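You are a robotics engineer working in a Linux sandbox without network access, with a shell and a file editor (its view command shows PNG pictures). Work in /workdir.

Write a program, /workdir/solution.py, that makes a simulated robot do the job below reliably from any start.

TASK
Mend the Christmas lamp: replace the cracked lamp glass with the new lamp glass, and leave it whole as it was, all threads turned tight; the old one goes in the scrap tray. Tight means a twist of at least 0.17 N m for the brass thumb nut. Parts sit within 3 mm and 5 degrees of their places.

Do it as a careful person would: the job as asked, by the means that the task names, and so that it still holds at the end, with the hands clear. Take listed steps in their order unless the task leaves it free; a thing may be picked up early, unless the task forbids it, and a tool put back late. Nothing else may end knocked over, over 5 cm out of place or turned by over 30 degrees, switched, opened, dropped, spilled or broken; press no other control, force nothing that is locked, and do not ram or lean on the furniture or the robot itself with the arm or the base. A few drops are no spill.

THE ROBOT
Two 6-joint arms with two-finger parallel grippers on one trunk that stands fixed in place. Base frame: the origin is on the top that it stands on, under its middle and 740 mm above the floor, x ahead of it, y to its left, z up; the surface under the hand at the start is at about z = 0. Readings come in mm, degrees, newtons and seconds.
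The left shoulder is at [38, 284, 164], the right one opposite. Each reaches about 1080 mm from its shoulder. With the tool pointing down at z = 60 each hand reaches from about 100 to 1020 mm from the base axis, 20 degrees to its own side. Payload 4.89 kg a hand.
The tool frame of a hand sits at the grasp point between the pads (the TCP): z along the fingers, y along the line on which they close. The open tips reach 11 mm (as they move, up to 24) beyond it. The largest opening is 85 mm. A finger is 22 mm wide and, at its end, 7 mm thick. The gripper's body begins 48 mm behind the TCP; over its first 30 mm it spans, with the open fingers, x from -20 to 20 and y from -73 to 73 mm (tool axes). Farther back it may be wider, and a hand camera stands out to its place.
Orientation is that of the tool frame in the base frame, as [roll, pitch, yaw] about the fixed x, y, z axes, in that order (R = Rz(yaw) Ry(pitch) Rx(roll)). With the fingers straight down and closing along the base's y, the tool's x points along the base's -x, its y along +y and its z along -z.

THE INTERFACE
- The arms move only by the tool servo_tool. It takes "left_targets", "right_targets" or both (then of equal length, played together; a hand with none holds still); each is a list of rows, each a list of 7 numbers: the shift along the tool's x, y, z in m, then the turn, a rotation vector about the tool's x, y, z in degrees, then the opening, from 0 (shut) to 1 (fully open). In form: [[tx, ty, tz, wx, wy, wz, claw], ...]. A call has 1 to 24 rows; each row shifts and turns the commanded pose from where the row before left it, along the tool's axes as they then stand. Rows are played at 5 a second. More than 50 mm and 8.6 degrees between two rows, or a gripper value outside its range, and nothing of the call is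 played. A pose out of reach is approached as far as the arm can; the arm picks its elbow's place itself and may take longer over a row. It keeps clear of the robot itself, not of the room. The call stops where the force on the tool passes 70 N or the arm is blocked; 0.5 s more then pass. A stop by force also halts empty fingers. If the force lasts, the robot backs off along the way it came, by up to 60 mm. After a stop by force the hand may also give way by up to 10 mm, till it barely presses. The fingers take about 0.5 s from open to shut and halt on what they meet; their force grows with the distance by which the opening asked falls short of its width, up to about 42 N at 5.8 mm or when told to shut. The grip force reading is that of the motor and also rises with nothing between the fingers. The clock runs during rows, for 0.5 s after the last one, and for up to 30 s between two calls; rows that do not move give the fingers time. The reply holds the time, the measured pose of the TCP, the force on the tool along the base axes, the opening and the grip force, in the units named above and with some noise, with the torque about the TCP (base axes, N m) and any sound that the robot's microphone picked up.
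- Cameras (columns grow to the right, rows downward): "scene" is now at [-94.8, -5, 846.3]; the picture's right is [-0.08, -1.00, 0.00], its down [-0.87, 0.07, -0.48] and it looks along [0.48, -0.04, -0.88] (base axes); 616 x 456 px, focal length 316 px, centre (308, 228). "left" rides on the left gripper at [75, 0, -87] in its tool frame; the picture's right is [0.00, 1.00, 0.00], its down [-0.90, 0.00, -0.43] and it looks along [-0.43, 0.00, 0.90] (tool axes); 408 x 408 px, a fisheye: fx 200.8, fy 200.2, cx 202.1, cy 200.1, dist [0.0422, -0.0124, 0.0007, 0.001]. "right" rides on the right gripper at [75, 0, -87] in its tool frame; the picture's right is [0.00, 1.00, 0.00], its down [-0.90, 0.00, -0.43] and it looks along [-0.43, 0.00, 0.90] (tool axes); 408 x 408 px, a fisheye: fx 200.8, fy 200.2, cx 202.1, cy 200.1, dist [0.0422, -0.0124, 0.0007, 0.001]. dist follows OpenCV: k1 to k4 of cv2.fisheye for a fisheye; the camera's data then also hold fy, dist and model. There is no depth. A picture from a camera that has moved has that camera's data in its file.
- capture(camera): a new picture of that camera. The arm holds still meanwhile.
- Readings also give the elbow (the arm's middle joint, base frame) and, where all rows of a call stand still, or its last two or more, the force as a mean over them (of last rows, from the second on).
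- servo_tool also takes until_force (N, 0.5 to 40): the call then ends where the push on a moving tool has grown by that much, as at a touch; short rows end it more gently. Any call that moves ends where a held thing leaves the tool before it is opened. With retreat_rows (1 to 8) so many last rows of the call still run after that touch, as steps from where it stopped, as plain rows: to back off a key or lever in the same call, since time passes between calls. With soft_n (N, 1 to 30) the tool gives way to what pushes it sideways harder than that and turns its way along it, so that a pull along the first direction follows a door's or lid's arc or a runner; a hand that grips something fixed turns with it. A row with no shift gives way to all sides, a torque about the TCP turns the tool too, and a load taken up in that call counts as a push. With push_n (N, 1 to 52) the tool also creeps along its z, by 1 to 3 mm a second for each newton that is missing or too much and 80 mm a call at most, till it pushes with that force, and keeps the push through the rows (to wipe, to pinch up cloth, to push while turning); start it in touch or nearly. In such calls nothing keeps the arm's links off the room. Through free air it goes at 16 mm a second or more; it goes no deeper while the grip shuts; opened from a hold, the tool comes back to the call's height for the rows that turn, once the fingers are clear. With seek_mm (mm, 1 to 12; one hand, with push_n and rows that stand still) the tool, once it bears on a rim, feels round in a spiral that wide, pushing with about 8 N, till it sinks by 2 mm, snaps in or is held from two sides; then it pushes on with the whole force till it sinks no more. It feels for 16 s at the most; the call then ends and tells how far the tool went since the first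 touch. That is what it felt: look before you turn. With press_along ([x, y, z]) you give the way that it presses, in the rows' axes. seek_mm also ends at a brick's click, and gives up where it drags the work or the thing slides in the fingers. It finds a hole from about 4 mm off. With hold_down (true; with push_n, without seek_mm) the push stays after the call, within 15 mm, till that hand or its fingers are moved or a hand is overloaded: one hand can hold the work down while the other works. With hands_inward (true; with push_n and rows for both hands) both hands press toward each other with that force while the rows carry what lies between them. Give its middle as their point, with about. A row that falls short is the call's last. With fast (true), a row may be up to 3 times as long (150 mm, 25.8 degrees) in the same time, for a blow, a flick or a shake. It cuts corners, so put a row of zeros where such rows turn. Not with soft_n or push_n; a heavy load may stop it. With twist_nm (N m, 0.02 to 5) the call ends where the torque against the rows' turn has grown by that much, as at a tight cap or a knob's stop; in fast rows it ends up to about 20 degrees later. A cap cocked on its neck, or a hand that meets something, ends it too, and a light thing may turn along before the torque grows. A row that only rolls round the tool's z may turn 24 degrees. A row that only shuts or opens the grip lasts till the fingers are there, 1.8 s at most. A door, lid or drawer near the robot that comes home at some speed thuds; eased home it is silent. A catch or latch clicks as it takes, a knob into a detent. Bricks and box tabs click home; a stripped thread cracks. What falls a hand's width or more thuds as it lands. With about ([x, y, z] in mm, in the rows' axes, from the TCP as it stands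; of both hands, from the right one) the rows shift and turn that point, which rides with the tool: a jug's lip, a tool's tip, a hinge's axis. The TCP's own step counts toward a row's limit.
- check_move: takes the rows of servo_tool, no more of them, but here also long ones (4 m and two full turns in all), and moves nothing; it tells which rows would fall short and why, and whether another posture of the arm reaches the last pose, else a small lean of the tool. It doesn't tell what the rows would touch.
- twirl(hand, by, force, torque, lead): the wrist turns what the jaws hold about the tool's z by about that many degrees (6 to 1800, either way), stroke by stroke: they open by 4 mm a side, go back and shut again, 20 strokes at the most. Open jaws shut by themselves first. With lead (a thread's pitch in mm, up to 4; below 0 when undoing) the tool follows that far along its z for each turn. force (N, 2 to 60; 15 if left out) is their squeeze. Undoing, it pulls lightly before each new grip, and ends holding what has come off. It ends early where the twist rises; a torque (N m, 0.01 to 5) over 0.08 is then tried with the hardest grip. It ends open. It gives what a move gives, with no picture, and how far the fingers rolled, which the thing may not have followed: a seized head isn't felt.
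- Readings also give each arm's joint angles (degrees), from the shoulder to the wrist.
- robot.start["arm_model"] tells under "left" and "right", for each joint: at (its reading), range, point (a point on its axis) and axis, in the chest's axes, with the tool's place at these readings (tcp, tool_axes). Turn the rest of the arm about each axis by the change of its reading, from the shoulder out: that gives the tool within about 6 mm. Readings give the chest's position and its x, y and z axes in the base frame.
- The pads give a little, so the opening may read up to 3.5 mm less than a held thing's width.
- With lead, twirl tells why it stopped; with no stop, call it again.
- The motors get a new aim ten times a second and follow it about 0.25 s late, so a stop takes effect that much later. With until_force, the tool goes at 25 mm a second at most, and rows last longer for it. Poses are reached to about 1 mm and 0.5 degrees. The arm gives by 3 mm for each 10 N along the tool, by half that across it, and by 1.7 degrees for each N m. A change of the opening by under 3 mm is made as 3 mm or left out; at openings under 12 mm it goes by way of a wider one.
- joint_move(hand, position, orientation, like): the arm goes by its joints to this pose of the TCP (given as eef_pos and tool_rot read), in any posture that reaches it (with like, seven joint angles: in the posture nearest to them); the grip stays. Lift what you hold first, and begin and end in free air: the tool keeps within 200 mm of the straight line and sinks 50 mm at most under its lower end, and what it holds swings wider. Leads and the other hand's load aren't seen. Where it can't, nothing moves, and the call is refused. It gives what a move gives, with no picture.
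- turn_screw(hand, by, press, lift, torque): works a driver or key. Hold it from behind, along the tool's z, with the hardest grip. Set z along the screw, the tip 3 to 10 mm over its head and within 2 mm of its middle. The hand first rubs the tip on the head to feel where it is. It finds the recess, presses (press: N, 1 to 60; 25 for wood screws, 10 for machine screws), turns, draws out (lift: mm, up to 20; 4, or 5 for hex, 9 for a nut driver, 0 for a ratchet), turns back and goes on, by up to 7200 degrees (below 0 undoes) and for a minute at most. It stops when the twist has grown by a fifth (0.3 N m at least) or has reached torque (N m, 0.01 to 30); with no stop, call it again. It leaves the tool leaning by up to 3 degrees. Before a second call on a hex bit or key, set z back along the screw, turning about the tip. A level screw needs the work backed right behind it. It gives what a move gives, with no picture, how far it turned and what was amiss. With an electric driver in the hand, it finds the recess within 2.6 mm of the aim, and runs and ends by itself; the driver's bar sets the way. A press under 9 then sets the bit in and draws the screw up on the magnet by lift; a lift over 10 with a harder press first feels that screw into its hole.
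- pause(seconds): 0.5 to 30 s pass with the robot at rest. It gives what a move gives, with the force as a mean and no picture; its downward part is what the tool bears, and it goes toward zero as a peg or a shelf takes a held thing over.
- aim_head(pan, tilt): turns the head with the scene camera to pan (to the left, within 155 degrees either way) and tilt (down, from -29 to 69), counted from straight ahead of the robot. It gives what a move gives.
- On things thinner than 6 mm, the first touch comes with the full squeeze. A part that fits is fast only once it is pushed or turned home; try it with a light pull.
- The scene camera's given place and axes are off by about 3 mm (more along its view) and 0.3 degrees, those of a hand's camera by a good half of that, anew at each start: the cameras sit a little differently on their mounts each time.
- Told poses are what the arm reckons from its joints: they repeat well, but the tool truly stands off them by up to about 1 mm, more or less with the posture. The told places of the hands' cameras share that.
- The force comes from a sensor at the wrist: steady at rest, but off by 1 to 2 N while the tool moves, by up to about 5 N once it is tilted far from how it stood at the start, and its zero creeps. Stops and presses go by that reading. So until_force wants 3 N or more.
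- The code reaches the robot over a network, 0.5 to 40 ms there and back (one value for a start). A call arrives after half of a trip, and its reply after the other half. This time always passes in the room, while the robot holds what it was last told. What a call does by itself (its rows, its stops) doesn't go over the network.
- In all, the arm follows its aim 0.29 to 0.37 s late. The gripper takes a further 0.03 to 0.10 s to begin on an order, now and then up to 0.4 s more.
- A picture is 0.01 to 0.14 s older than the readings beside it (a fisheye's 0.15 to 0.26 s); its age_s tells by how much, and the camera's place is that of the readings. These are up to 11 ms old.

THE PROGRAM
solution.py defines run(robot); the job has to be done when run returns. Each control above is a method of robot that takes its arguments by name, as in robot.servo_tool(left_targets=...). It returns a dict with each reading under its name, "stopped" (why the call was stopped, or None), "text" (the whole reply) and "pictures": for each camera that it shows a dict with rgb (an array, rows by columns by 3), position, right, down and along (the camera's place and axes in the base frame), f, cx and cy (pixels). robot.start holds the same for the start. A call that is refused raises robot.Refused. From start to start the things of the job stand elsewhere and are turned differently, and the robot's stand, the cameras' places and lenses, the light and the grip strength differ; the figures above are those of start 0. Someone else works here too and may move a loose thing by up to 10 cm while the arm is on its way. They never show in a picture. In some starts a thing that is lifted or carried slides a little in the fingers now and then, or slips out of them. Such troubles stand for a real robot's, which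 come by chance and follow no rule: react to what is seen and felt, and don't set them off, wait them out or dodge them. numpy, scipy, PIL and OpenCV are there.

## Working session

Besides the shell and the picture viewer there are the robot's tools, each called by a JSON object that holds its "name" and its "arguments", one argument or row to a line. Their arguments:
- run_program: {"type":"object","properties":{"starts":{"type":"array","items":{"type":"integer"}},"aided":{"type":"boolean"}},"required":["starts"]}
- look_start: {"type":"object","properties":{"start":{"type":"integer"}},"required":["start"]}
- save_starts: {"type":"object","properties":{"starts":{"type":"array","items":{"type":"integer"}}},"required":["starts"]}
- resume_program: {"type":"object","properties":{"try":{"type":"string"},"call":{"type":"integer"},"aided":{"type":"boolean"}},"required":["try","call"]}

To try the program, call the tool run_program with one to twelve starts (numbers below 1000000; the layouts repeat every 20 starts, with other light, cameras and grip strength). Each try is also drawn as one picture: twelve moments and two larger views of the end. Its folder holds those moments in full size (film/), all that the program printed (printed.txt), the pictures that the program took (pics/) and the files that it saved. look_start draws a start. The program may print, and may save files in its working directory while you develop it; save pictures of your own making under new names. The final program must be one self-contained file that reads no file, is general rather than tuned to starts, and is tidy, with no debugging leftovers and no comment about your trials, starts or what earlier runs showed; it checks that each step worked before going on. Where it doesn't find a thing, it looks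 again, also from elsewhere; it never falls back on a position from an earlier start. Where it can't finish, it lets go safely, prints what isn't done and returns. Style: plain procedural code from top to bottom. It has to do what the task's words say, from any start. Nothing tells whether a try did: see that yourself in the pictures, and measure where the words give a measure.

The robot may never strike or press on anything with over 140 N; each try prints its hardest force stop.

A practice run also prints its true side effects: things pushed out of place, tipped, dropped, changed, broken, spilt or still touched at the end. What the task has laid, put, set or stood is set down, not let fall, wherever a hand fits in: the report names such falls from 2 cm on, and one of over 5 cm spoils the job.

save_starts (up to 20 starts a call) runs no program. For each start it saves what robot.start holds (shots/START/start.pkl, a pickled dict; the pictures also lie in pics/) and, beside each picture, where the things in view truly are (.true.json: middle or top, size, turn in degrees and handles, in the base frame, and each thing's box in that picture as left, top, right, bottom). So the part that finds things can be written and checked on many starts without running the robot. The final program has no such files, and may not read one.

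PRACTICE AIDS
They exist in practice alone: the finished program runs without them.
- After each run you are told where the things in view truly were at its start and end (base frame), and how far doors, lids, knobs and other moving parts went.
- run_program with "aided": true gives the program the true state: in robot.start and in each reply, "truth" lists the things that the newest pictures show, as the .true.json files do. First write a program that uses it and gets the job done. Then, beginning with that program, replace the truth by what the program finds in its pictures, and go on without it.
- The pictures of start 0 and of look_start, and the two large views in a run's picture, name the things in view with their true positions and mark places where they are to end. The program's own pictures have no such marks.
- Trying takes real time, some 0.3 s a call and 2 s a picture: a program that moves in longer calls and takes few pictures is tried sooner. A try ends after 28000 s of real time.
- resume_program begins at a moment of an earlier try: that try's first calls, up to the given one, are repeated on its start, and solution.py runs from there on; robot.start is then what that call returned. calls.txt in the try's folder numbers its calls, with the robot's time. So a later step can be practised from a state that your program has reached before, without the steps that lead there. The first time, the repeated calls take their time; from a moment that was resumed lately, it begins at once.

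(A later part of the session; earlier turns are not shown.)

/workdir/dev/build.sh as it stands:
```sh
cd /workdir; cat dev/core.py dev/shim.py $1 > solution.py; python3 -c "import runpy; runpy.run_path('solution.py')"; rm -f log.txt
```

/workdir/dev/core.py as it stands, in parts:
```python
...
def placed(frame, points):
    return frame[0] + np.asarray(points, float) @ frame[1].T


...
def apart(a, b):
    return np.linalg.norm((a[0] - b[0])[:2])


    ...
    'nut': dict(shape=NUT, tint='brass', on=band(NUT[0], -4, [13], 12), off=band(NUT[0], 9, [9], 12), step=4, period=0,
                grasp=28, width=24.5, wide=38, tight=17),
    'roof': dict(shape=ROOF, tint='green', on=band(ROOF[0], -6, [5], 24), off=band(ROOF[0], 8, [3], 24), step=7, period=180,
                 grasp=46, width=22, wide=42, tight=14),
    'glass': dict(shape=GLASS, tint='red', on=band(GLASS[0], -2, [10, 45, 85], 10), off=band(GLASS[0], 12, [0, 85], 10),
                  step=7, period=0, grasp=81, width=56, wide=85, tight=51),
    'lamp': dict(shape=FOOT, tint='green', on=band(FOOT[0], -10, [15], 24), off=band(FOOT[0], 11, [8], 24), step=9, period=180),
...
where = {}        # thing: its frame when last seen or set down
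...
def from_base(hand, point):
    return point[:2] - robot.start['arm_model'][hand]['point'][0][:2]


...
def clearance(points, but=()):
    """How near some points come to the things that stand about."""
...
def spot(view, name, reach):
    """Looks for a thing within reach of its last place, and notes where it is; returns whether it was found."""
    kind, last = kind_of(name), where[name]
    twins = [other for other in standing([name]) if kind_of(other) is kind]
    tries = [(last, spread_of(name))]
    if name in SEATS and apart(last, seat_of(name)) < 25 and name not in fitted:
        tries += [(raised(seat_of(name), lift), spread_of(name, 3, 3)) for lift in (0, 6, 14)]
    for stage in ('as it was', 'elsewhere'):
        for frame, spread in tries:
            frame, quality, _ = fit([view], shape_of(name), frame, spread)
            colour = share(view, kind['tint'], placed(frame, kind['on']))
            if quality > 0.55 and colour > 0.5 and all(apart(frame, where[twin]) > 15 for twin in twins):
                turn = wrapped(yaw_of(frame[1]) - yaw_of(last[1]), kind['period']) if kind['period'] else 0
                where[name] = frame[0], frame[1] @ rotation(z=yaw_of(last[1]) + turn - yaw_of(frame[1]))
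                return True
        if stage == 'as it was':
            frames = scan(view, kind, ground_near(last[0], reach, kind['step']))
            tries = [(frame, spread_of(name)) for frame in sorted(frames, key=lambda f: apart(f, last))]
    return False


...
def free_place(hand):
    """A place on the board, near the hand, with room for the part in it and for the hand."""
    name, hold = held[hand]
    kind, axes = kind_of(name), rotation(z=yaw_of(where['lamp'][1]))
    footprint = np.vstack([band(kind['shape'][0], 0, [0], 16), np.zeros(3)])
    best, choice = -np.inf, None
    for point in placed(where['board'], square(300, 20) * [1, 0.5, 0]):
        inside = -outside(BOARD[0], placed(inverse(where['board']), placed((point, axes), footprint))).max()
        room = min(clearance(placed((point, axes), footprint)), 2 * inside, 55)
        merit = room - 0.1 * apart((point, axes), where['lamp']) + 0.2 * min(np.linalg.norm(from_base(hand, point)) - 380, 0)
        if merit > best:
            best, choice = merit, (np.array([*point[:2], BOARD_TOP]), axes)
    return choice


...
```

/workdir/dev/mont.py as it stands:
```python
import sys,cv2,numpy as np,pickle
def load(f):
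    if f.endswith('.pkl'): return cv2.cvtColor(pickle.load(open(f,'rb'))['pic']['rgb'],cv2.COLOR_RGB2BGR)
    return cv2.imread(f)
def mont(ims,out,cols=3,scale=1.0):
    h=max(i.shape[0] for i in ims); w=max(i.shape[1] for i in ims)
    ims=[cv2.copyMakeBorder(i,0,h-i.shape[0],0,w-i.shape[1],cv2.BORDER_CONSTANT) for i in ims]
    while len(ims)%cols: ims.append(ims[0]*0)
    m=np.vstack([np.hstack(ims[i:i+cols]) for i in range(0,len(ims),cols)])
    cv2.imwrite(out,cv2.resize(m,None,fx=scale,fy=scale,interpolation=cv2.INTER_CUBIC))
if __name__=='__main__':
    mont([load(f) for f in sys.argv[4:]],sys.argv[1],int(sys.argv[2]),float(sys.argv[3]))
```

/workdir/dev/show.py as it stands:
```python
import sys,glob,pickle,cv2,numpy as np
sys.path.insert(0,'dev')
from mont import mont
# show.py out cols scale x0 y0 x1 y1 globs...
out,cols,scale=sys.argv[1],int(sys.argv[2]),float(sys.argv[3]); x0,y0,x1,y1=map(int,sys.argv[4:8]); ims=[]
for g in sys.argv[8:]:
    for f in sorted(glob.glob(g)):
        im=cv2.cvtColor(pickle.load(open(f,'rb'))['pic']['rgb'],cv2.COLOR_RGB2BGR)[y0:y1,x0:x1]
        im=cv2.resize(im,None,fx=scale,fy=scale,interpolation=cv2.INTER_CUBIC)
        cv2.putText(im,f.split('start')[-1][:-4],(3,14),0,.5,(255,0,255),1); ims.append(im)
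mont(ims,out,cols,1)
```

```bash
cd /workdir && sed -n 318,515p dev/core.py
```

```text
def fit(views, shape, frame, spread):
    """Moves a shape onto the edges in some views.

    spread says how far it may well shift and turn along its own axes and, after these six, the camera along its own.
    Returns the frame, the share of its edges that were found, and the camera's shift."""
    spread = np.r_[spread, np.zeros(12 - len(spread))]
    free, change = np.nonzero(spread)[0], np.zeros(12)
    for span in (6, 4, 3, 2.5, 2, 2):
        found = [find_edges(view, shape, nudged(frame, change), change[6:], span) for view in views]
        weights = np.concatenate([f[3] for f in found])
        if min(len(f[3]) for f in found) < 12:
            return frame, 0.0, change[6:]
        miss = edge_misses(views, found, frame, change)
        slopes = np.array([edge_misses(views, found, frame, change + 0.01 * np.eye(12)[k]) - miss for k in free]).T / 0.01
        step = np.zeros(len(free))
        for _ in range(6):
            trust = weights / (1 + ((miss + slopes @ step) / (0.25 * span)) ** 2)
            step = -np.linalg.solve(slopes.T @ (slopes * trust[:, None]) + np.diag(spread[free] ** -2.0),
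                                    slopes.T @ (trust * miss) + change[free] / spread[free] ** 2)
        change[free] += step
    return nudged(frame, change), np.mean((abs(miss + slopes @ step) < 1) & (weights > 0.2)), change[6:]


# ---------------------------------------------------------------- the arms

def tool_of(hand):
    return np.array(now[hand + '_eef_pos'], float), Rotation.from_euler('xyz', now[hand + '_tool_rot'], degrees=True).as_matrix()


def pointing_down(point, yaw):
    return np.array(point, float), rotation(z=yaw) @ FINGERS_DOWN


def wrist_of(hand):
    return now[hand + '_joint angles'][6]


def from_base(hand, point):
    return point[:2] - robot.start['arm_model'][hand]['point'][0][:2]


def middle_yaw(hand, point):
    """The tool's yaw at a point with the wrist in the middle of its range."""
    x, y = from_base(hand, point)
    return np.degrees(np.arctan2(y, x) - SIDE[hand] * np.arcsin(min(133 / np.hypot(x, y), 1)))


def wrist_at(hand, tool):
    return SIDE[hand] * wrapped(middle_yaw(hand, tool[0]) - yaw_of(tool[1]))


def holds(hand, name):
    return abs(now[hand + '_opening'] - kind_of(name)['width']) < 2.5


def servo(hand, rows, **options):
    """Plays rows of shifts and turns; returns why they were stopped, if they were."""
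    rows = [[*(float(v) / 1000 for v in row[:3]), *map(float, row[3:]), claw[hand] / 85] for row in rows]
    for first in range(0, len(rows), 24):
        now.update(robot.servo_tool(**{hand + '_targets': rows[first:first + 24]}, **options))
        if hand in held and not holds(hand, held[hand][0]):
            name, hold = held.pop(hand)
            point, axes = joined(tool_of(hand), hold)
            where[name] = np.array([*point[:2], BOARD_TOP]), rotation(z=yaw_of(axes))
            now.update(robot.pause(seconds=1.5))
            raise Dropped(name)
        if now['stopped']:
            break
    return now['stopped']


def grip(hand, opening):
    claw[hand] = opening
    servo(hand, np.zeros((2, 6)))


def move(hand, goal, step=40.0, **options):
    """Goes straight to a pose, turning the way that the wrist's range allows."""
    point, axes = tool_of(hand)
    yaws = [middle_yaw(hand, tool[0]) - SIDE[hand] * wrist_at(hand, tool) for tool in ((point, axes), goal)]
    leans = [Rotation.from_matrix(FINGERS_DOWN @ rotation(z=-yaw) @ a).as_rotvec(degrees=True)
             for yaw, a in zip(yaws, (axes, goal[1]))]
    turn = abs(yaws[1] - yaws[0]) + np.linalg.norm(leans[1] - leans[0])
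    count = int(max(np.linalg.norm(goal[0] - point) / step, turn / 8.2)) + 1
    rows = []
    for yaw, lean in zip(np.linspace(*yaws, count + 1)[1:], np.linspace(*leans, count + 1)[1:]):
        after = rotation(z=yaw) @ FINGERS_DOWN @ rotation(*lean)
        rows.append([*((goal[0] - point) @ axes / count), *Rotation.from_matrix(axes.T @ after).as_rotvec(degrees=True)])
        axes = after
    return servo(hand, rows, **options)


def roll(hand, angle, sink=0.0, step=24.0, **options):
    """Turns the tool about its own axis, clockwise from above, after a row that gives the fingers time."""
    count = int(abs(angle) / step) + 1
    return servo(hand, [np.zeros(6)] + [[0, 0, sink / count, 0, 0, angle / count]] * count, **options)


def safe_height(hand):
    """The TCP's height from which the fingers, and what they hold, pass over everything."""
    tops = [where[name][0][2] + max(s['high'] for s in shape_of(name)) for name in standing()]
    return max(tops, default=250) + 20 + (kind_of(held[hand][0])['grasp'] if hand in held else 25)


def travel(hand, goal):
    """Goes to a pose by way of free air."""
    point, axes = tool_of(hand)
    height = safe_height(hand)
    ways = [(np.array([*point[:2], height]), axes)] if point[2] < height - 3 else []
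    ways += [(np.array([*goal[0][:2], height]), goal[1])] if goal[0][2] < height - 3 else []
    for way in ways + [goal]:
        if move(hand, way):
            raise Unfinished('the %s arm was stopped on its way: %s' % (hand, now['stopped']))


def come_over(hand, goal, gap):
    """Closes in exactly over a pose; the arm takes up small corrections only along with a longer step."""
    for height in (10, 5, 0, 4, 0, 4, 0):
        move(hand, raised(goal, gap + height))
        if height == 0 and apart(tool_of(hand), goal) < 0.4:
            break


def lower(hand, goal, beyond, step, force=4):
    """Goes down by feel to a pose, or so far beyond it; returns how far over the pose it ended."""
    point, axes = tool_of(hand)
    count = int((point[2] - goal[0][2] + beyond) / step) + 1
    way = -(point[2] - goal[0][2] + beyond) * UP @ axes / count
    servo(hand, [[*way, 0, 0, 0]] * count, until_force=force)
    return tool_of(hand)[0][2] - goal[0][2]


def rise(hand, height, step=40.0, **options):
    return move(hand, raised(tool_of(hand), height), step, **options)


def park(hand):
    travel(hand, pointing_down([360, -460 * SIDE[hand], 350], 0))


def clearance(points, but=()):
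    """How near some points come to the things that stand about."""
    least = np.inf
    for name in standing(but):
        local = placed(inverse(where[name]), points)
        for s in shape_of(name):
            least = min(least, np.maximum(outside(s, local), local[:, 2] - s['high']).min())
    return least


def hand_points(opening):
    """Points on the fingers, the wrist and the camera, in the tool's frame."""
    wrist = np.c_[42 * RAYS[::4], np.full(12, -78)]
    camera = [(x, y, -68) for x in (50, 75, 98) for y in (-22, 0, 22)]
    return np.vstack([gripper_boxes(opening).reshape(-1, 3), wrist, camera])


def best_pose(hand, name, poses, but=()):
    """Of some poses of the tool at a part, one that leaves room round the open hand and needs little turning."""
    points = hand_points(kind_of(name)['wide'])
    poses = [tool for tool in poses if abs(wrist_at(hand, tool)) < 162]
    merits = [min(clearance(placed(tool, points), (name, *but)), 14) - 0.01 * abs(wrist_at(hand, tool) - wrist_of(hand))
              for tool in poses]
    return poses[int(np.argmax(merits))]


def grasp_pose(hand, name):
    """The roof is taken along its length, so that the camera sees both its ends; round parts any way round."""
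    kind, (point, axes) = kind_of(name), where[name]
    yaws = yaw_of(axes) + 90 + np.arange(0, 360, kind['period'] or 15)
    return best_pose(hand, name, [pointing_down(point + kind['grasp'] * axes[:, 2], yaw) for yaw in yaws])


def release_pose(hand, place, but=()):
    """The pose of the tool that brings the part in the hand to a place."""
    name, hold = held[hand]
    yaws = np.arange(0, 360, 360 if kind_of(name)['period'] else 15)
    poses = [joined((place[0], place[1] @ rotation(z=yaw)), inverse(hold)) for yaw in yaws]
    return best_pose(hand, name, poses, but) if len(poses) > 1 else poses[0]


# ---------------------------------------------------------------- finding things

def look(hand):
    """A view from a hand that has come to rest; pictures are a little older than the readings."""
    servo(hand, np.zeros((1, 6)))
    return prepare(robot.capture(camera=hand)['pictures'][hand], hand)


def look_down_on(hand, point, yaw, extra=0):
    """A view from straight above a point, without what the hand holds."""
    tool = pointing_down([*point[:2], safe_height(hand) + extra], yaw)
    travel(hand, (placed(tool, [-75, 0, 0]), tool[1]))
    view = look(hand)
    if hand in held:
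        name, hold = held[hand]
```

```bash
cd /workdir && python3 dev/show.py pics/a.png 3 1.3 0 0 408 408 'runs/012_start2/019*' 'runs/012_start2/021*' 'runs/012_start2/023*' 'runs/012_start9/019*' 'runs/012_start9/02[13]*'
```

```text
(no output)
```

View /workdir/pics/a.png

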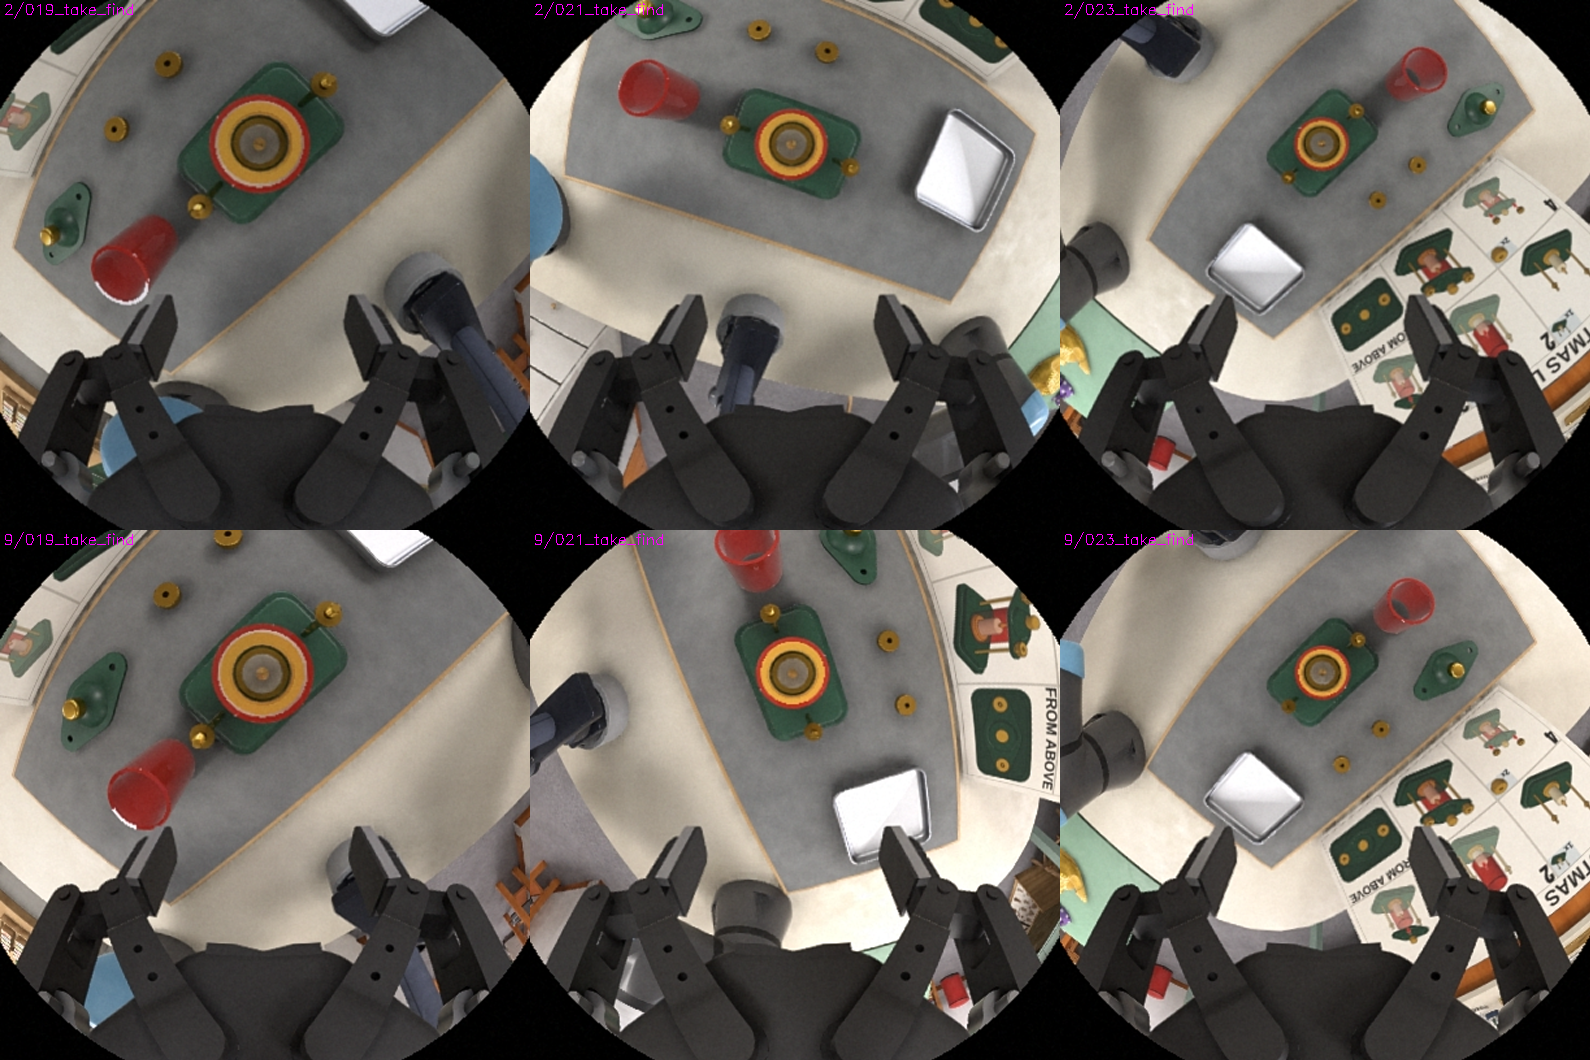

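```bash
cd /workdir && python3 - <<'E'
import re
s=open('dev/core.py').read()
s=s.replace("if quality > 0.55 and colour > 0.5 and all(","if quality > 0.55 and colour > 0.25 and quality + colour > 1.1 and all(")
s=s.replace("""        room = min(clearance(placed((point, axes), footprint)), 2 * inside, 55)
        merit = room - 0.1 * apart((point, axes), where['lamp']) + 0.2 * min(np.linalg.norm(from_base(hand, point)) - 380, 0)
""","""        room = min(clearance(placed((point, axes), footprint)), 2 * inside, 40)
        merit = room - 0.1 * np.linalg.norm((point - where['lamp'][0])[:2] - kind['aside'])
""")
s=s.replace("grasp=28, width=24.5, wide=38, tight=17)","grasp=28, width=24.5, wide=38, tight=17, aside=(130, 90))")
s=s.replace("grasp=46, width=22, wide=42, tight=14)","grasp=46, width=22, wide=42, tight=14, aside=(130, -45))")
s=s.replace("step=7, period=0, grasp=81, width=56, wide=85, tight=51)","step=7, period=0, grasp=81, width=56, wide=85, tight=51, aside=(60, 220))")
open('dev/core.py','w').write(s)
E
sh dev/build.sh
```

```text
(no output)
```

{"name": "run_program", "arguments": {
  "starts": [2,9,4,11],
  "aided": true
}}

```text
start 2: the program ran to its end; ended at 586 s after 388 calls; force stops 0; side effects: none; picture: runs/013_start2/film.png
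truly, at the start (base frame, mm): new lamp glass middle [280.0, 180.0, 52.0], turned 112.0 degrees; lamp roof middle [265.0, 30.0, 135.0], turned -90.0 degrees; brass thumb nut middle [265.0, 80.0, 128.0], turned -90.0 degrees; brass thumb nut middle [265.0, -20.0, 128.0], turned -90.0 degrees; cracked lamp glass middle [265.0, 30.0, 74.0], turned -90.0 degrees; scrap tray top [325.0, -190.0, 13.0], turned -90.0 degrees; lamp leaflet middle [560.0, 30.0, 133.0], turned -90.0 degrees; scrap tray middle [325.0, -190.0, 19.0], turned -90.0 degrees
truly, at the end (base frame, mm): new lamp glass middle [263.0, 32.0, 74.0], turned 88.0 degrees; lamp roof middle [264.0, 32.0, 135.0], turned -90.0 degrees; brass thumb nut middle [264.0, 81.0, 128.0], turned -119.0 degrees; brass thumb nut middle [263.0, -19.0, 128.0], turned 17.0 degrees; cracked lamp glass middle [323.0, -190.0, 56.0], turned -104.0 degrees; scrap tray top [325.0, -190.0, 13.0], turned -90.0 degrees; scrap tray middle [325.0, -190.0, 19.0], turned -90.0 degrees

start 9: the program ran to its end; ended at 653 s after 430 calls; force stops 0; side effects: none; picture: runs/013_start9/film.png
truly, at the start (base frame, mm): new lamp glass middle [270.0, 63.0, 52.0], turned 43.0 degrees; lamp roof middle [265.0, -70.0, 135.0], turned -90.0 degrees; brass thumb nut middle [265.0, -20.0, 128.0], turned -90.0 degrees; brass thumb nut middle [265.0, -120.0, 128.0], turned -90.0 degrees; cracked lamp glass middle [265.0, -70.0, 74.0], turned -90.0 degrees; scrap tray top [325.0, -290.0, 13.0], turned -90.0 degrees; lamp leaflet middle [560.0, -70.0, 133.0], turned -90.0 degrees; scrap tray middle [325.0, -290.0, 19.0], turned -90.0 degrees
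truly, at the end (base frame, mm): new lamp glass middle [263.0, -68.0, 74.0], turned 35.0 degrees; lamp roof middle [264.0, -69.0, 135.0], turned -89.0 degrees; brass thumb nut middle [263.0, -19.0, 128.0], turned -133.0 degrees; brass thumb nut middle [264.0, -119.0, 128.0], turned 44.0 degrees; cracked lamp glass middle [323.0, -291.0, 56.0], turned -105.0 degrees; scrap tray middle [325.0, -290.0, 19.0], turned -90.0 degrees

start 4: the program ran to its end; ended at 578 s after 389 calls; force stops 0; side effects: none; picture: runs/013_start4/film.png
truly, at the start (base frame, mm): new lamp glass middle [344.0, 248.0, 52.0], turned 140.0 degrees; lamp roof middle [265.0, -70.0, 135.0], turned -90.0 degrees; brass thumb nut middle [265.0, -20.0, 128.0], turned -90.0 degrees; brass thumb nut middle [265.0, -120.0, 128.0], turned -90.0 degrees; cracked lamp glass middle [265.0, -70.0, 74.0], turned -90.0 degrees; scrap tray top [325.0, -290.0, 13.0], turned -90.0 degrees; lamp leaflet middle [560.0, -70.0, 133.0], turned -90.0 degrees; scrap tray middle [325.0, -290.0, 19.0], turned -90.0 degrees
truly, at the end (base frame, mm): new lamp glass middle [265.0, -70.0, 74.0], turned 101.0 degrees; lamp roof middle [265.0, -69.0, 135.0], turned -90.0 degrees; brass thumb nut middle [265.0, -120.0, 128.0], turned -105.0 degrees; brass thumb nut middle [265.0, -20.0, 128.0], turned -136.0 degrees; cracked lamp glass middle [322.0, -290.0, 56.0], turned -105.0 degrees; scrap tray middle [325.0, -290.0, 19.0], turned -90.0 degrees

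start 11: the program ran to its end; ended at 656 s after 440 calls; force stops 0; side effects: none; picture: runs/013_start11/film.png
truly, at the start (base frame, mm): new lamp glass middle [273.0, 200.0, 52.0], turned 81.0 degrees; lamp roof middle [265.0, -20.0, 135.0], turned -90.0 degrees; brass thumb nut middle [265.0, 30.0, 128.0], turned -90.0 degrees; brass thumb nut middle [265.0, -70.0, 128.0], turned -90.0 degrees; cracked lamp glass middle [265.0, -20.0, 74.0], turned -90.0 degrees; scrap tray top [325.0, -240.0, 13.0], turned -90.0 degrees; lamp leaflet middle [560.0, -20.0, 133.0], turned -90.0 degrees; scrap tray middle [325.0, -240.0, 19.0], turned -90.0 degrees
truly, at the end (base frame, mm): new lamp glass middle [265.0, -18.0, 74.0], turned 57.0 degrees; lamp roof middle [265.0, -19.0, 135.0], turned -91.0 degrees; brass thumb nut middle [265.0, 31.0, 128.0], turned -132.0 degrees; brass thumb nut middle [264.0, -69.0, 128.0], turned -10.0 degrees; cracked lamp glass middle [323.0, -240.0, 56.0], turned -105.0 degrees; scrap tray middle [325.0, -239.0, 19.0], turned -90.0 degrees
```

```bash
cd /workdir && for s in 2 9; do echo == $s; sed -n '/transfer right cracked/,$p' runs/013_start$s/log.txt | grep -v "pic \|spot tray\|spot [a-z]* nut" | cut -c1-190; done
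```

```text
== 2
  243  > transfer right cracked glass
  243    > take right cracked glass
  247      spot cracked glass True [264.9  31.2  29.7] yaw 90.1 tilt 0.0 q[0.94] err [-0.1  1.2 -1.8] yaw 0.0 ttilt 0
  247      spot new glass True [279.9 182.    8.1] yaw -6.0 tilt 0.0 q[0.83] err [-0.1  2.  -1.4] yaw 0.0 ttilt 0
  247      spot roof True [388.3  -6.7   9. ] yaw 89.9 tilt 0.0 q[0.98] err [-0.7  2.3 -0.5] yaw -0.1 ttilt 0
  255      lower over 0.1 off [0.3 0.4] at [265.   31.7 110.8] F [-0.3, 0.3, 0.4] T [-0.06, -0.05, 0.0]
  258      see_hold 0.58 hold [ 0.7  0.4 81.8] tilt 0.7 q[0.92, 0.9] err [-0.6  1.2 -2.2] yaw 0.0 ttilt 0
  258    > put_in_tray right
  264      see_hold 0.61 hold [ 0.5 -0.1 81.7] tilt 0.7 q[0.81] err [ 0.3  1.3 -1.3] yaw 0.0 ttilt 0
  268      lower over -1.5 off [0.7 0.6] at [ 324.1 -188.9   93.2] F [0.5, 0.3, 0.9] T [-0.05, 0.08, 0.01]
  273      spot cracked glass True [ 323.9 -189.1   12.4] yaw 75.5 tilt 0.0 q[0.92] err [ 0.9  0.9 -1.1] yaw 0.0 ttilt 0
  276  > transfer left new glass
  276    > take left new glass
  279      spot new glass True [280.6 179.6   7.9] yaw -6.0 tilt 0.0 q[0.96] err [ 0.6 -0.4 -1.6] yaw 0.0 ttilt 0
  279      spot roof True [389.4  -8.1   9.1] yaw 90.3 tilt 0.0 q[0.99] err [ 0.4  0.9 -0.4] yaw 0.3 ttilt 0
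  279      spot cracked glass False [ 323.9 -189.1   12.4] yaw 75.5 tilt 0.0 q[0.0] err [ 0.9  0.9 -1.1] yaw 0.0 ttilt 0
  290      lower over -0.4 off [ 0.3 -0.6] at [280.8 178.8  88.5] F [0.0, 0.1, 0.4] T [-0.01, -0.02, 0.02]
  292      see_hold 0.48 hold [ 0.6 -0.2 81.1] tilt 0.6 q[0.92, 0.85] err [ 1.3 -1.3 -1.8] yaw 0.0 ttilt 0
  292    > put_on_lamp left
  296      spot lamp True [265.3  29.6   7.8] yaw 90.0 tilt 0.0 q[0.9] err [ 0.3 -0.4 -1.2] yaw 0.0 ttilt 0
  298      see_hold 0.46 hold [ 0.4  0.2 81.1] tilt 0.5 q[0.83] err [ 0.6 -0.7 -0.9] yaw 0.0 ttilt 0
  305      lower over -0.2 off [ 0.3 -0.3] at [265.5  28.9 110.8] F [-0.8, 0.8, 1.1] T [-0.13, -0.1, 0.01]
  311  > transfer right roof
  311    > take right roof
  317      spot roof True [389.7  -7.6   9. ] yaw 90.2 tilt 0.0 q[1.0] err [ 0.7  1.4 -0.5] yaw 0.2 ttilt 0
  317      spot cracked glass True [ 324.1 -189.4   12.3] yaw 75.5 tilt 0.0 q[0.8] err [ 1.1  0.6 -1.2] yaw 0.0 ttilt 0
  327      lower over 0.3 off [ 0.  -0.2] at [389.8  -7.9  55.3] F [0.4, 0.5, 0.9] T [-0.06, 0.05, 0.03]
  330      see_hold 0.86 hold [ 0.3 -0.1 47.3] tilt 0.7 q[0.99, 1.0] err [ 1.1  1.3 -1.3] yaw 0.4 ttilt 0
  330    > put_on_lamp right
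  334      spot lamp True [264.7  31.4   7.8] yaw 90.1 tilt 0.0 q[0.88] err [-0.3  1.4 -1.2] yaw 0.1 ttilt 0
  336      see_hold 0.54 hold [-0.   0.3 47.3] tilt 0.7 q[0.91] err [ 0.7  0.1 -0.5] yaw 0.3 ttilt 1
  343      lower over 0.2 off [ 0.6 -0.2] at [265.4  31.5 162.2] F [-0.4, -0.6, 0.6] T [0.11, -0.05, 0.06]
  345  > transfer right first nut
  345    > take right first nut
  347      spot cracked glass True [ 324.1 -190.1   12.2] yaw 75.5 tilt 0.0 q[0.75] err [ 1.1 -0.1 -1.3] yaw 0.0 ttilt 0
  356      lower over -0.5 off [-0.1 -0.2] at [389.9 111.1  36.4] F [-0.2, -0.2, 0.3] T [0.03, -0.03, 0.01]
  358      see_hold 0.51 hold [ 0.5 -0.4 27.5] tilt 0.2 q[1.0, 1.0] err [ 0.5  1.3 -0.6] yaw 0.0 ttilt 0
  358    > put_on_lamp right
  363      spot lamp True [264.8  32.1   7.9] yaw 90.0 tilt 0.0 q[0.77] err [-0.2  2.1 -1.1] yaw -0.0 ttilt 0
  365      see_hold 0.01 hold [ 0.5 -0.4 27.5] tilt 0.2 q[0.93] err [1.2 0.7 0.2] yaw 0.0 ttilt 0
  373      lower over 1.4 off [ 0.1 -1.1] at [264.4 -19.4 154.7] F [1.2, 0.0, 1.2] T [-0.13, 0.11, 0.02]
  373  > screw_tight right first nut
  381    wind_back [264.8 -17.9 153.5] F [-0.3, 0.3, 0.6]
  389    wind_back [264.6 -18.3 152.2] F [0.0, 0.3, 0.4]
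  397    wind_back [264.3 -18.3 150.9] F [0.2, 0.0, 0.4]
  404    wind_back [264.3 -18.2 151.2] F [0.0, -0.1, 0.4]
  414    wind_back [264.6 -18.4 147.9] F [0.2, 0.2, 0.2]
  422    wind_back [264.  -18.2 147.7] F [0.1, -0.4, 0.5]
  430    wind_back [263.8 -18.5 147.8] F [0.4, 0.5, 1.0]
  430    twist_of 0.00
  432    twist_of 0.14
  433    twist_of 0.04
  435    twist_of 0.08
  436    twist_of 0.18
  436    twist_of 0.20
  437    twist_of 0.23
  438    twist_of 0.25
  439    twist_of 0.32
  442  > transfer right second nut
  442    > take right second nut
  445      spot cracked glass True [ 324.7 -188.5   12.1] yaw 75.5 tilt 0.0 q[0.75] err [ 1.7  1.5 -1.4] yaw 0.0 ttilt 0
  456      lower over -0.1 off [ 0.4 -0.6] at [361.  171.1  36.9] F [0.4, 0.4, 1.4] T [-0.07, 0.05, 0.03]
  459      see_hold 1.04 hold [ 1.7 -0.5 28.5] tilt 0.4 q[1.0, 0.96] err [-0.5  1.5 -0.4] yaw 0.0 ttilt 0
  459    > put_on_lamp right
  468      spot lamp True [264.   32.2   8.1] yaw 89.5 tilt 0.0 q[0.8] err [-0.   2.2 -0.9] yaw 0.5 ttilt 0
  470      see_hold 1.33 hold [ 0.4 -0.2 28.5] tilt 0.4 q[0.92] err [ 0.3  0.8 -0.1] yaw 0.0 ttilt 0
  470      > put_aside right
  472        spot cracked glass True [ 324.2 -190.2   12.1] yaw 75.5 tilt 0.0 q[0.73] err [ 1.2 -0.2 -1.4] yaw 0.0 ttilt 0
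  476        see_hold 0.11 hold [ 0.5 -0.3 28.5] tilt 0.4 q[0.92] err [ 0.3  1.3 -0.1] yaw 0.0 ttilt 0
  479        lower over -0.3 off [-0.3 -0.4] at [389.8 131.1  37.2] F [0.3, 0.3, 1.1] T [0.0, 0.05, 0.03]
  481    > take right second nut
  484      spot cracked glass True [ 323.8 -190.1   12. ] yaw 75.5 tilt 0.0 q[0.78] err [ 0.8 -0.1 -1.5] yaw 0.0 ttilt 0
  495      lower over 0.5 off [-0.6 -0.3] at [389.3 131.   37.5] F [0.4, 0.2, 0.8] T [-0.02, 0.06, 0.01]
  498      see_hold 0.75 hold [ 1.2 -0.4 28.6] tilt 0.4 q[1.0, 0.96] err [ 0.6  1.3 -0.5] yaw 0.0 ttilt 0
  498    > put_on_lamp right
  502      spot lamp True [264.   32.2   8.2] yaw 89.6 tilt 0.0 q[0.81] err [ 0.   2.2 -0.8] yaw 0.6 ttilt 0
  504      see_hold 0.34 hold [ 1.  -0.1 28.6] tilt 0.4 q[0.92] err [1.  0.4 0.3] yaw 0.0 ttilt 0
  509      lower over 0.7 off [ 0.5 -0.4] at [263.9  81.7 155.5] F [0.4, 1.0, 0.3] T [-0.06, 0.09, 0.02]
  509  > screw_tight right second nut
  518    wind_back [263.3  82.2 153.6] F [0.5, -0.1, 0.0]
  526    wind_back [263.5  81.8 151.8] F [0.3, -0.4, 0.0]
  534    wind_back [263.8  81.7 151.9] F [-0.2, 0.2, 1.0]
  544    wind_back [263.6  81.5 150.6] F [-0.2, -0.2, 0.6]
  552    wind_back [263.6  81.5 149.1] F [-0.4, -0.2, 0.8]
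  560    wind_back [263.3  81.9 147.8] F [0.4, 0.1, 0.5]
  568    wind_back [263.9  81.6 148.3] F [-0.6, -0.1, 0.3]
  568    twist_of 0.03
  570    twist_of 0.10
  570    twist_of 0.16
  571    twist_of 0.11
  572    twist_of 0.07
  573    twist_of 0.15
  574    twist_of 0.20
  575    twist_of 0.21
  576    twist_of 0.24
  576    twist_of 0.29
  577    twist_of 0.30
  582  spot lamp True [263.5  32.    8.1] yaw 90.1 tilt 0.0 q[0.84] err [ 0.5  1.  -0.9] yaw 0.1 ttilt 0
  586  END cpu 7
== 9
  244  > transfer right cracked glass
  244    > take right cracked glass
  248      spot cracked glass True [263.8 -69.1  31.1] yaw 90.0 tilt 0.0 q[0.98] err [-1.2 -0.1 -0.4] yaw 0.0 ttilt 0
  248      spot new glass True [268.8  64.5   8.5] yaw -6.0 tilt 0.0 q[0.87] err [-1.2  1.5 -1. ] yaw 0.0 ttilt 0
  248      spot roof True [ 392.3 -103.5    9.1] yaw 89.9 tilt 0.0 q[0.99] err [-1.7  1.5 -0.4] yaw -0.1 ttilt 0
  259      lower over -0.1 off [-0.1 -0.8] at [263.6 -69.8 112. ] F [-0.2, -0.3, 0.4] T [0.03, -0.05, -0.01]
  262      see_hold 1.50 hold [-0.8  0.7 81.3] tilt 0.4 q[0.9, 0.81] err [-0.7  0.5 -0.7] yaw 0.0 ttilt 0
  262    > put_in_tray right
  270      see_hold 0.46 hold [-1.1  0.7 81.6] tilt 0.4 q[0.82] err [-1.2  1.  -0.3] yaw 0.0 ttilt 1
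  273      lower over -0.1 off [-0.2 -0.5] at [ 322.9 -291.5   94.2] F [0.1, -0.3, 0.7] T [0.0, -0.03, -0.02]
  278      spot cracked glass True [ 321.7 -290.6   12.8] yaw 74.9 tilt 0.0 q[0.97] err [-1.3  0.4 -0.7] yaw 0.0 ttilt 0
  282  > transfer left new glass
  282    > take left new glass
  286      spot new glass True [268.6  62.3   8.2] yaw -6.0 tilt 0.0 q[0.89] err [-1.4 -0.7 -1.3] yaw 0.0 ttilt 0
  286      spot roof True [ 391.3 -104.9    9.1] yaw 90.5 tilt 0.0 q[1.0] err [-2.7  0.1 -0.4] yaw 0.5 ttilt 0
  286      spot cracked glass False [ 321.7 -290.6   12.8] yaw 74.9 tilt 0.0 q[0.0] err [-1.3  0.4 -0.7] yaw 0.0 ttilt 0
  294      lower over -0.2 off [0.1 0.2] at [268.6  62.3  89. ] F [-0.1, 0.0, 0.7] T [-0.01, 0.0, 0.02]
  296      see_hold 0.71 hold [-0.9 -0.7 81.2] tilt 0.2 q[0.84, 0.92] err [-1.1 -1.2 -1.4] yaw 0.0 ttilt 0
  296    > put_on_lamp left
  300      spot lamp True [262.9 -70.4   9.2] yaw 90.0 tilt 0.0 q[0.93] err [-1.1 -0.4  0.2] yaw -0.0 ttilt 0
  302      see_hold 0.43 hold [-1.3 -0.5 81.2] tilt 0.2 q[0.9] err [-1.2 -1.6 -1.1] yaw 0.0 ttilt 0
  310      lower over -0.9 off [0.2 0. ] at [263.7 -69.1 111.5] F [0.5, -0.3, 0.9] T [0.07, 0.12, 0.01]
  317  > transfer right roof
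  317    > take right roof
  323      spot roof True [ 393.2 -104.2    9.2] yaw 90.3 tilt 0.0 q[1.0] err [-0.8  0.8 -0.3] yaw 0.3 ttilt 0
  323      spot cracked glass True [ 322.1 -292.    12.7] yaw 74.9 tilt 0.0 q[0.76] err [-0.9 -1.  -0.8] yaw 0.0 ttilt 0
  331      lower over -0.1 off [-0.4 -0.1] at [ 392.9 -104.4   55.1] F [0.2, -0.2, 0.3] T [0.04, 0.01, -0.01]
  334      see_hold 0.78 hold [ 0.7 -0.3 45.2] tilt 0.5 q[0.98, 1.0] err [-0.3  0.8  0.3] yaw 0.5 ttilt 0
  334    > put_on_lamp right
  338      spot lamp True [263.8 -68.9   9.1] yaw 90.4 tilt 0.0 q[0.92] err [-0.2  1.1  0.1] yaw 0.4 ttilt 0
  340      see_hold 0.75 hold [ 0.1 -0.1 44.9] tilt 0.7 q[0.94] err [-0.2  0.5  0.7] yaw 0.6 ttilt 1
  347      lower over 0.7 off [0.4 0.1] at [264.1 -68.8 161.7] F [-0.1, -0.1, 0.7] T [0.01, -0.07, -0.01]
  349  > transfer right first nut
  349    > take right first nut
  352      spot cracked glass True [ 322.1 -293.5   12.7] yaw 74.9 tilt 0.0 q[0.78] err [-0.9 -2.5 -0.8] yaw 0.0 ttilt 0
  361      lower over -0.5 off [0.3 0.1] at [391.7  15.3  36.5] F [-0.4, -0.2, 0.5] T [0.02, -0.07, -0.02]
  364      see_hold 0.21 hold [-0.7  0.1 27.5] tilt 0.5 q[1.0, 1.0] err [-0.8  0.3 -0.5] yaw 0.0 ttilt 0
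  364    > put_on_lamp right
  369      spot lamp True [264.1 -68.4   9.2] yaw 90.3 tilt 0.0 q[0.79] err [0.1 1.6 0.2] yaw 0.3 ttilt 0
  371      see_hold 0.44 hold [-0.9 -0.3 27.5] tilt 0.5 q[0.96] err [-1.7  0.3 -0.2] yaw 0.0 ttilt 0
  380      lower over 3.9 off [ 0.7 -0. ] at [ 265.9 -118.7  158.6] F [-0.2, -0.2, 0.8] T [0.03, -0.04, -0.01]
  388      lower over 3.8 off [-0.3  0.3] at [ 265.9 -118.4  158.5] F [0.1, -0.2, 0.7] T [0.0, -0.02, -0.01]
  395      lower over 3.8 off [0.2 0.2] at [ 265.9 -117.6  158.5] F [0.2, 0.0, 0.7] T [0.02, -0.02, 0.01]
  400      lower over 3.7 off [0.1 0. ] at [ 264.8 -117.8  158.4] F [0.2, -0.6, 1.1] T [0.06, -0.02, -0.02]
  408      lower over 3.1 off [0.2 0.1] at [ 264.4 -118.6  157.8] F [-0.6, -0.5, 0.3] T [0.0, 0.0, 0.0]
  414      lower over -0.1 off [-0.2 -0.4] at [ 264.5 -119.9  154.6] F [0.1, 0.4, 0.7] T [-0.03, -0.02, 0.0]
  414  > screw_tight right first nut
  421    wind_back [ 264.3 -119.   153. ] F [0.3, -0.2, 0.2]
  429    wind_back [ 264.2 -119.7  153.1] F [0.2, 0.1, 0.2]
  437    wind_back [ 264.4 -119.7  152.8] F [0.2, -0.1, 0.0]
  445    wind_back [ 264.3 -119.9  150.8] F [-0.1, -0.2, 0.2]
  454    wind_back [ 264.4 -119.7  150.7] F [0.2, 0.0, 0.2]
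  462    wind_back [ 264.4 -119.5  149.3] F [0.1, 0.0, 0.3]
  470    wind_back [ 264.3 -119.9  149.6] F [0.0, 0.0, 0.3]
  470    twist_of -0.01
  472    twist_of 0.05
  473    twist_of 0.10
  474    twist_of 0.12
  474    twist_of 0.17
  475    twist_of 0.19
  476    twist_of 0.21
  477    twist_of 0.26
  478    twist_of 0.21
  479    twist_of 0.19
  480    twist_of 0.15
  481    twist_of 0.12
  482    twist_of 0.03
  483    twist_of 0.12
  484    twist_of 0.23
  484    twist_of 0.33
  487  > transfer right second nut
  487    > take right second nut
  491      spot cracked glass True [ 322.4 -292.8   12.6] yaw 74.9 tilt 0.0 q[0.81] err [-0.6 -1.8 -0.9] yaw 0.0 ttilt 0
  499      lower over -0.5 off [-0.1 -0.2] at [361.3  75.3  36.5] F [-0.1, -0.2, 0.5] T [0.05, -0.04, -0.01]
  502      see_hold 0.96 hold [-1.1 -0.1 27.5] tilt 0.4 q[1.0, 1.0] err [-0.  -0.3 -0.5] yaw 0.0 ttilt 0
  502    > put_on_lamp right
  511      spot lamp True [263.6 -69.3   9.3] yaw 89.8 tilt 0.0 q[0.8] err [-0.4  0.7  0.3] yaw -0.2 ttilt 0
  513      see_hold 1.38 hold [-2.5 -0.1 27.5] tilt 0.4 q[0.96] err [-1.5  0.2  0.4] yaw 0.0 ttilt 1
  513      > put_aside right
  516        spot cracked glass True [ 322.1 -293.2   12.6] yaw 74.9 tilt 0.0 q[0.78] err [-0.9 -2.2 -0.9] yaw 0.0 ttilt 0
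  520        see_hold 0.15 hold [-2.7 -0.1 27.5] tilt 0.4 q[0.93] err [-1.1  0.6  0.3] yaw 0.0 ttilt 0
  523        lower over 0.2 off [-0.  0.] at [394.8  15.   36.7] F [-0.2, 0.2, 1.2] T [-0.02, -0.07, 0.0]
  525    > take right second nut
  529      spot cracked glass True [ 321.7 -293.4   12.6] yaw 74.9 tilt 0.0 q[0.82] err [-1.3 -2.4 -0.9] yaw 0.0 ttilt 0
  540      lower over -0.5 off [-0.5  0.2] at [392.1  15.6  36.5] F [0.4, 0.1, 0.5] T [0.01, 0.03, 0.02]
  543      see_hold 0.52 hold [ 0.2  0.1 27.5] tilt 0.1 q[0.99, 0.96] err [-0.9  0.6 -0.5] yaw 0.0 ttilt 0
  543    > put_on_lamp right
  548      spot lamp True [263.6 -69.3   9.5] yaw 89.8 tilt 0.0 q[0.83] err [-0.4  0.7  0.5] yaw -0.2 ttilt 0
  550      see_hold 0.10 hold [ 0.1 -0.  27.5] tilt 0.1 q[0.96] err [-1.4 -0.  -0.2] yaw 0.0 ttilt 0
  555      lower over 2.9 off [-0.3  0. ] at [263.4 -19.3 157.9] F [-0.5, -0.4, 0.9] T [-0.01, 0.01, 0.01]
  562      lower over 3.7 off [0.3 0. ] at [265.  -19.3 158.7] F [0.0, 0.1, 1.1] T [0.0, -0.06, -0.01]
  567      lower over 3.5 off [ 0.2 -0.1] at [264.4 -18.5 158.5] F [-0.1, 0.2, 1.0] T [-0.01, -0.07, 0.01]
  572      lower over 3.6 off [-0.1  0.3] at [263.1 -18.1 158.6] F [0.1, 0.1, 1.0] T [-0.01, -0.04, 0.0]
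  577      lower over -0.3 off [-0.2 -0.1] at [262.5 -19.4 154.7] F [0.2, -0.1, 0.8] T [-0.04, -0.01, -0.01]
  577  > screw_tight right second nut
  585    wind_back [262.  -19.2 155.2] F [0.6, -0.3, 0.3]
  594    wind_back [262.5 -18.8 152.1] F [0.1, -0.2, 0.6]
  602    wind_back [262.6 -19.3 152. ] F [0.1, 0.0, 0.5]
  610    wind_back [263.  -18.8 151.9] F [0.2, -0.2, 0.6]
  618    wind_back [262.6 -18.8 150.6] F [0.0, -0.1, 0.5]
  626    wind_back [262.7 -19.1 149.3] F [-0.1, 0.0, 0.5]
  634    wind_back [262.5 -19.3 149.7] F [0.2, -0.1, 0.3]
  634    twist_of -0.01
  637    twist_of 0.15
  638    twist_of 0.11
  639    twist_of 0.05
  640    twist_of 0.11
  640    twist_of 0.18
  641    twist_of 0.20
  642    twist_of 0.22
  643    twist_of 0.28
  644    twist_of 0.33
  650  spot lamp True [262.6 -69.    9.5] yaw 90.8 tilt 0.0 q[0.84] err [-0.4  0.   0.5] yaw -0.2 ttilt 0
  653  END cpu 7
```

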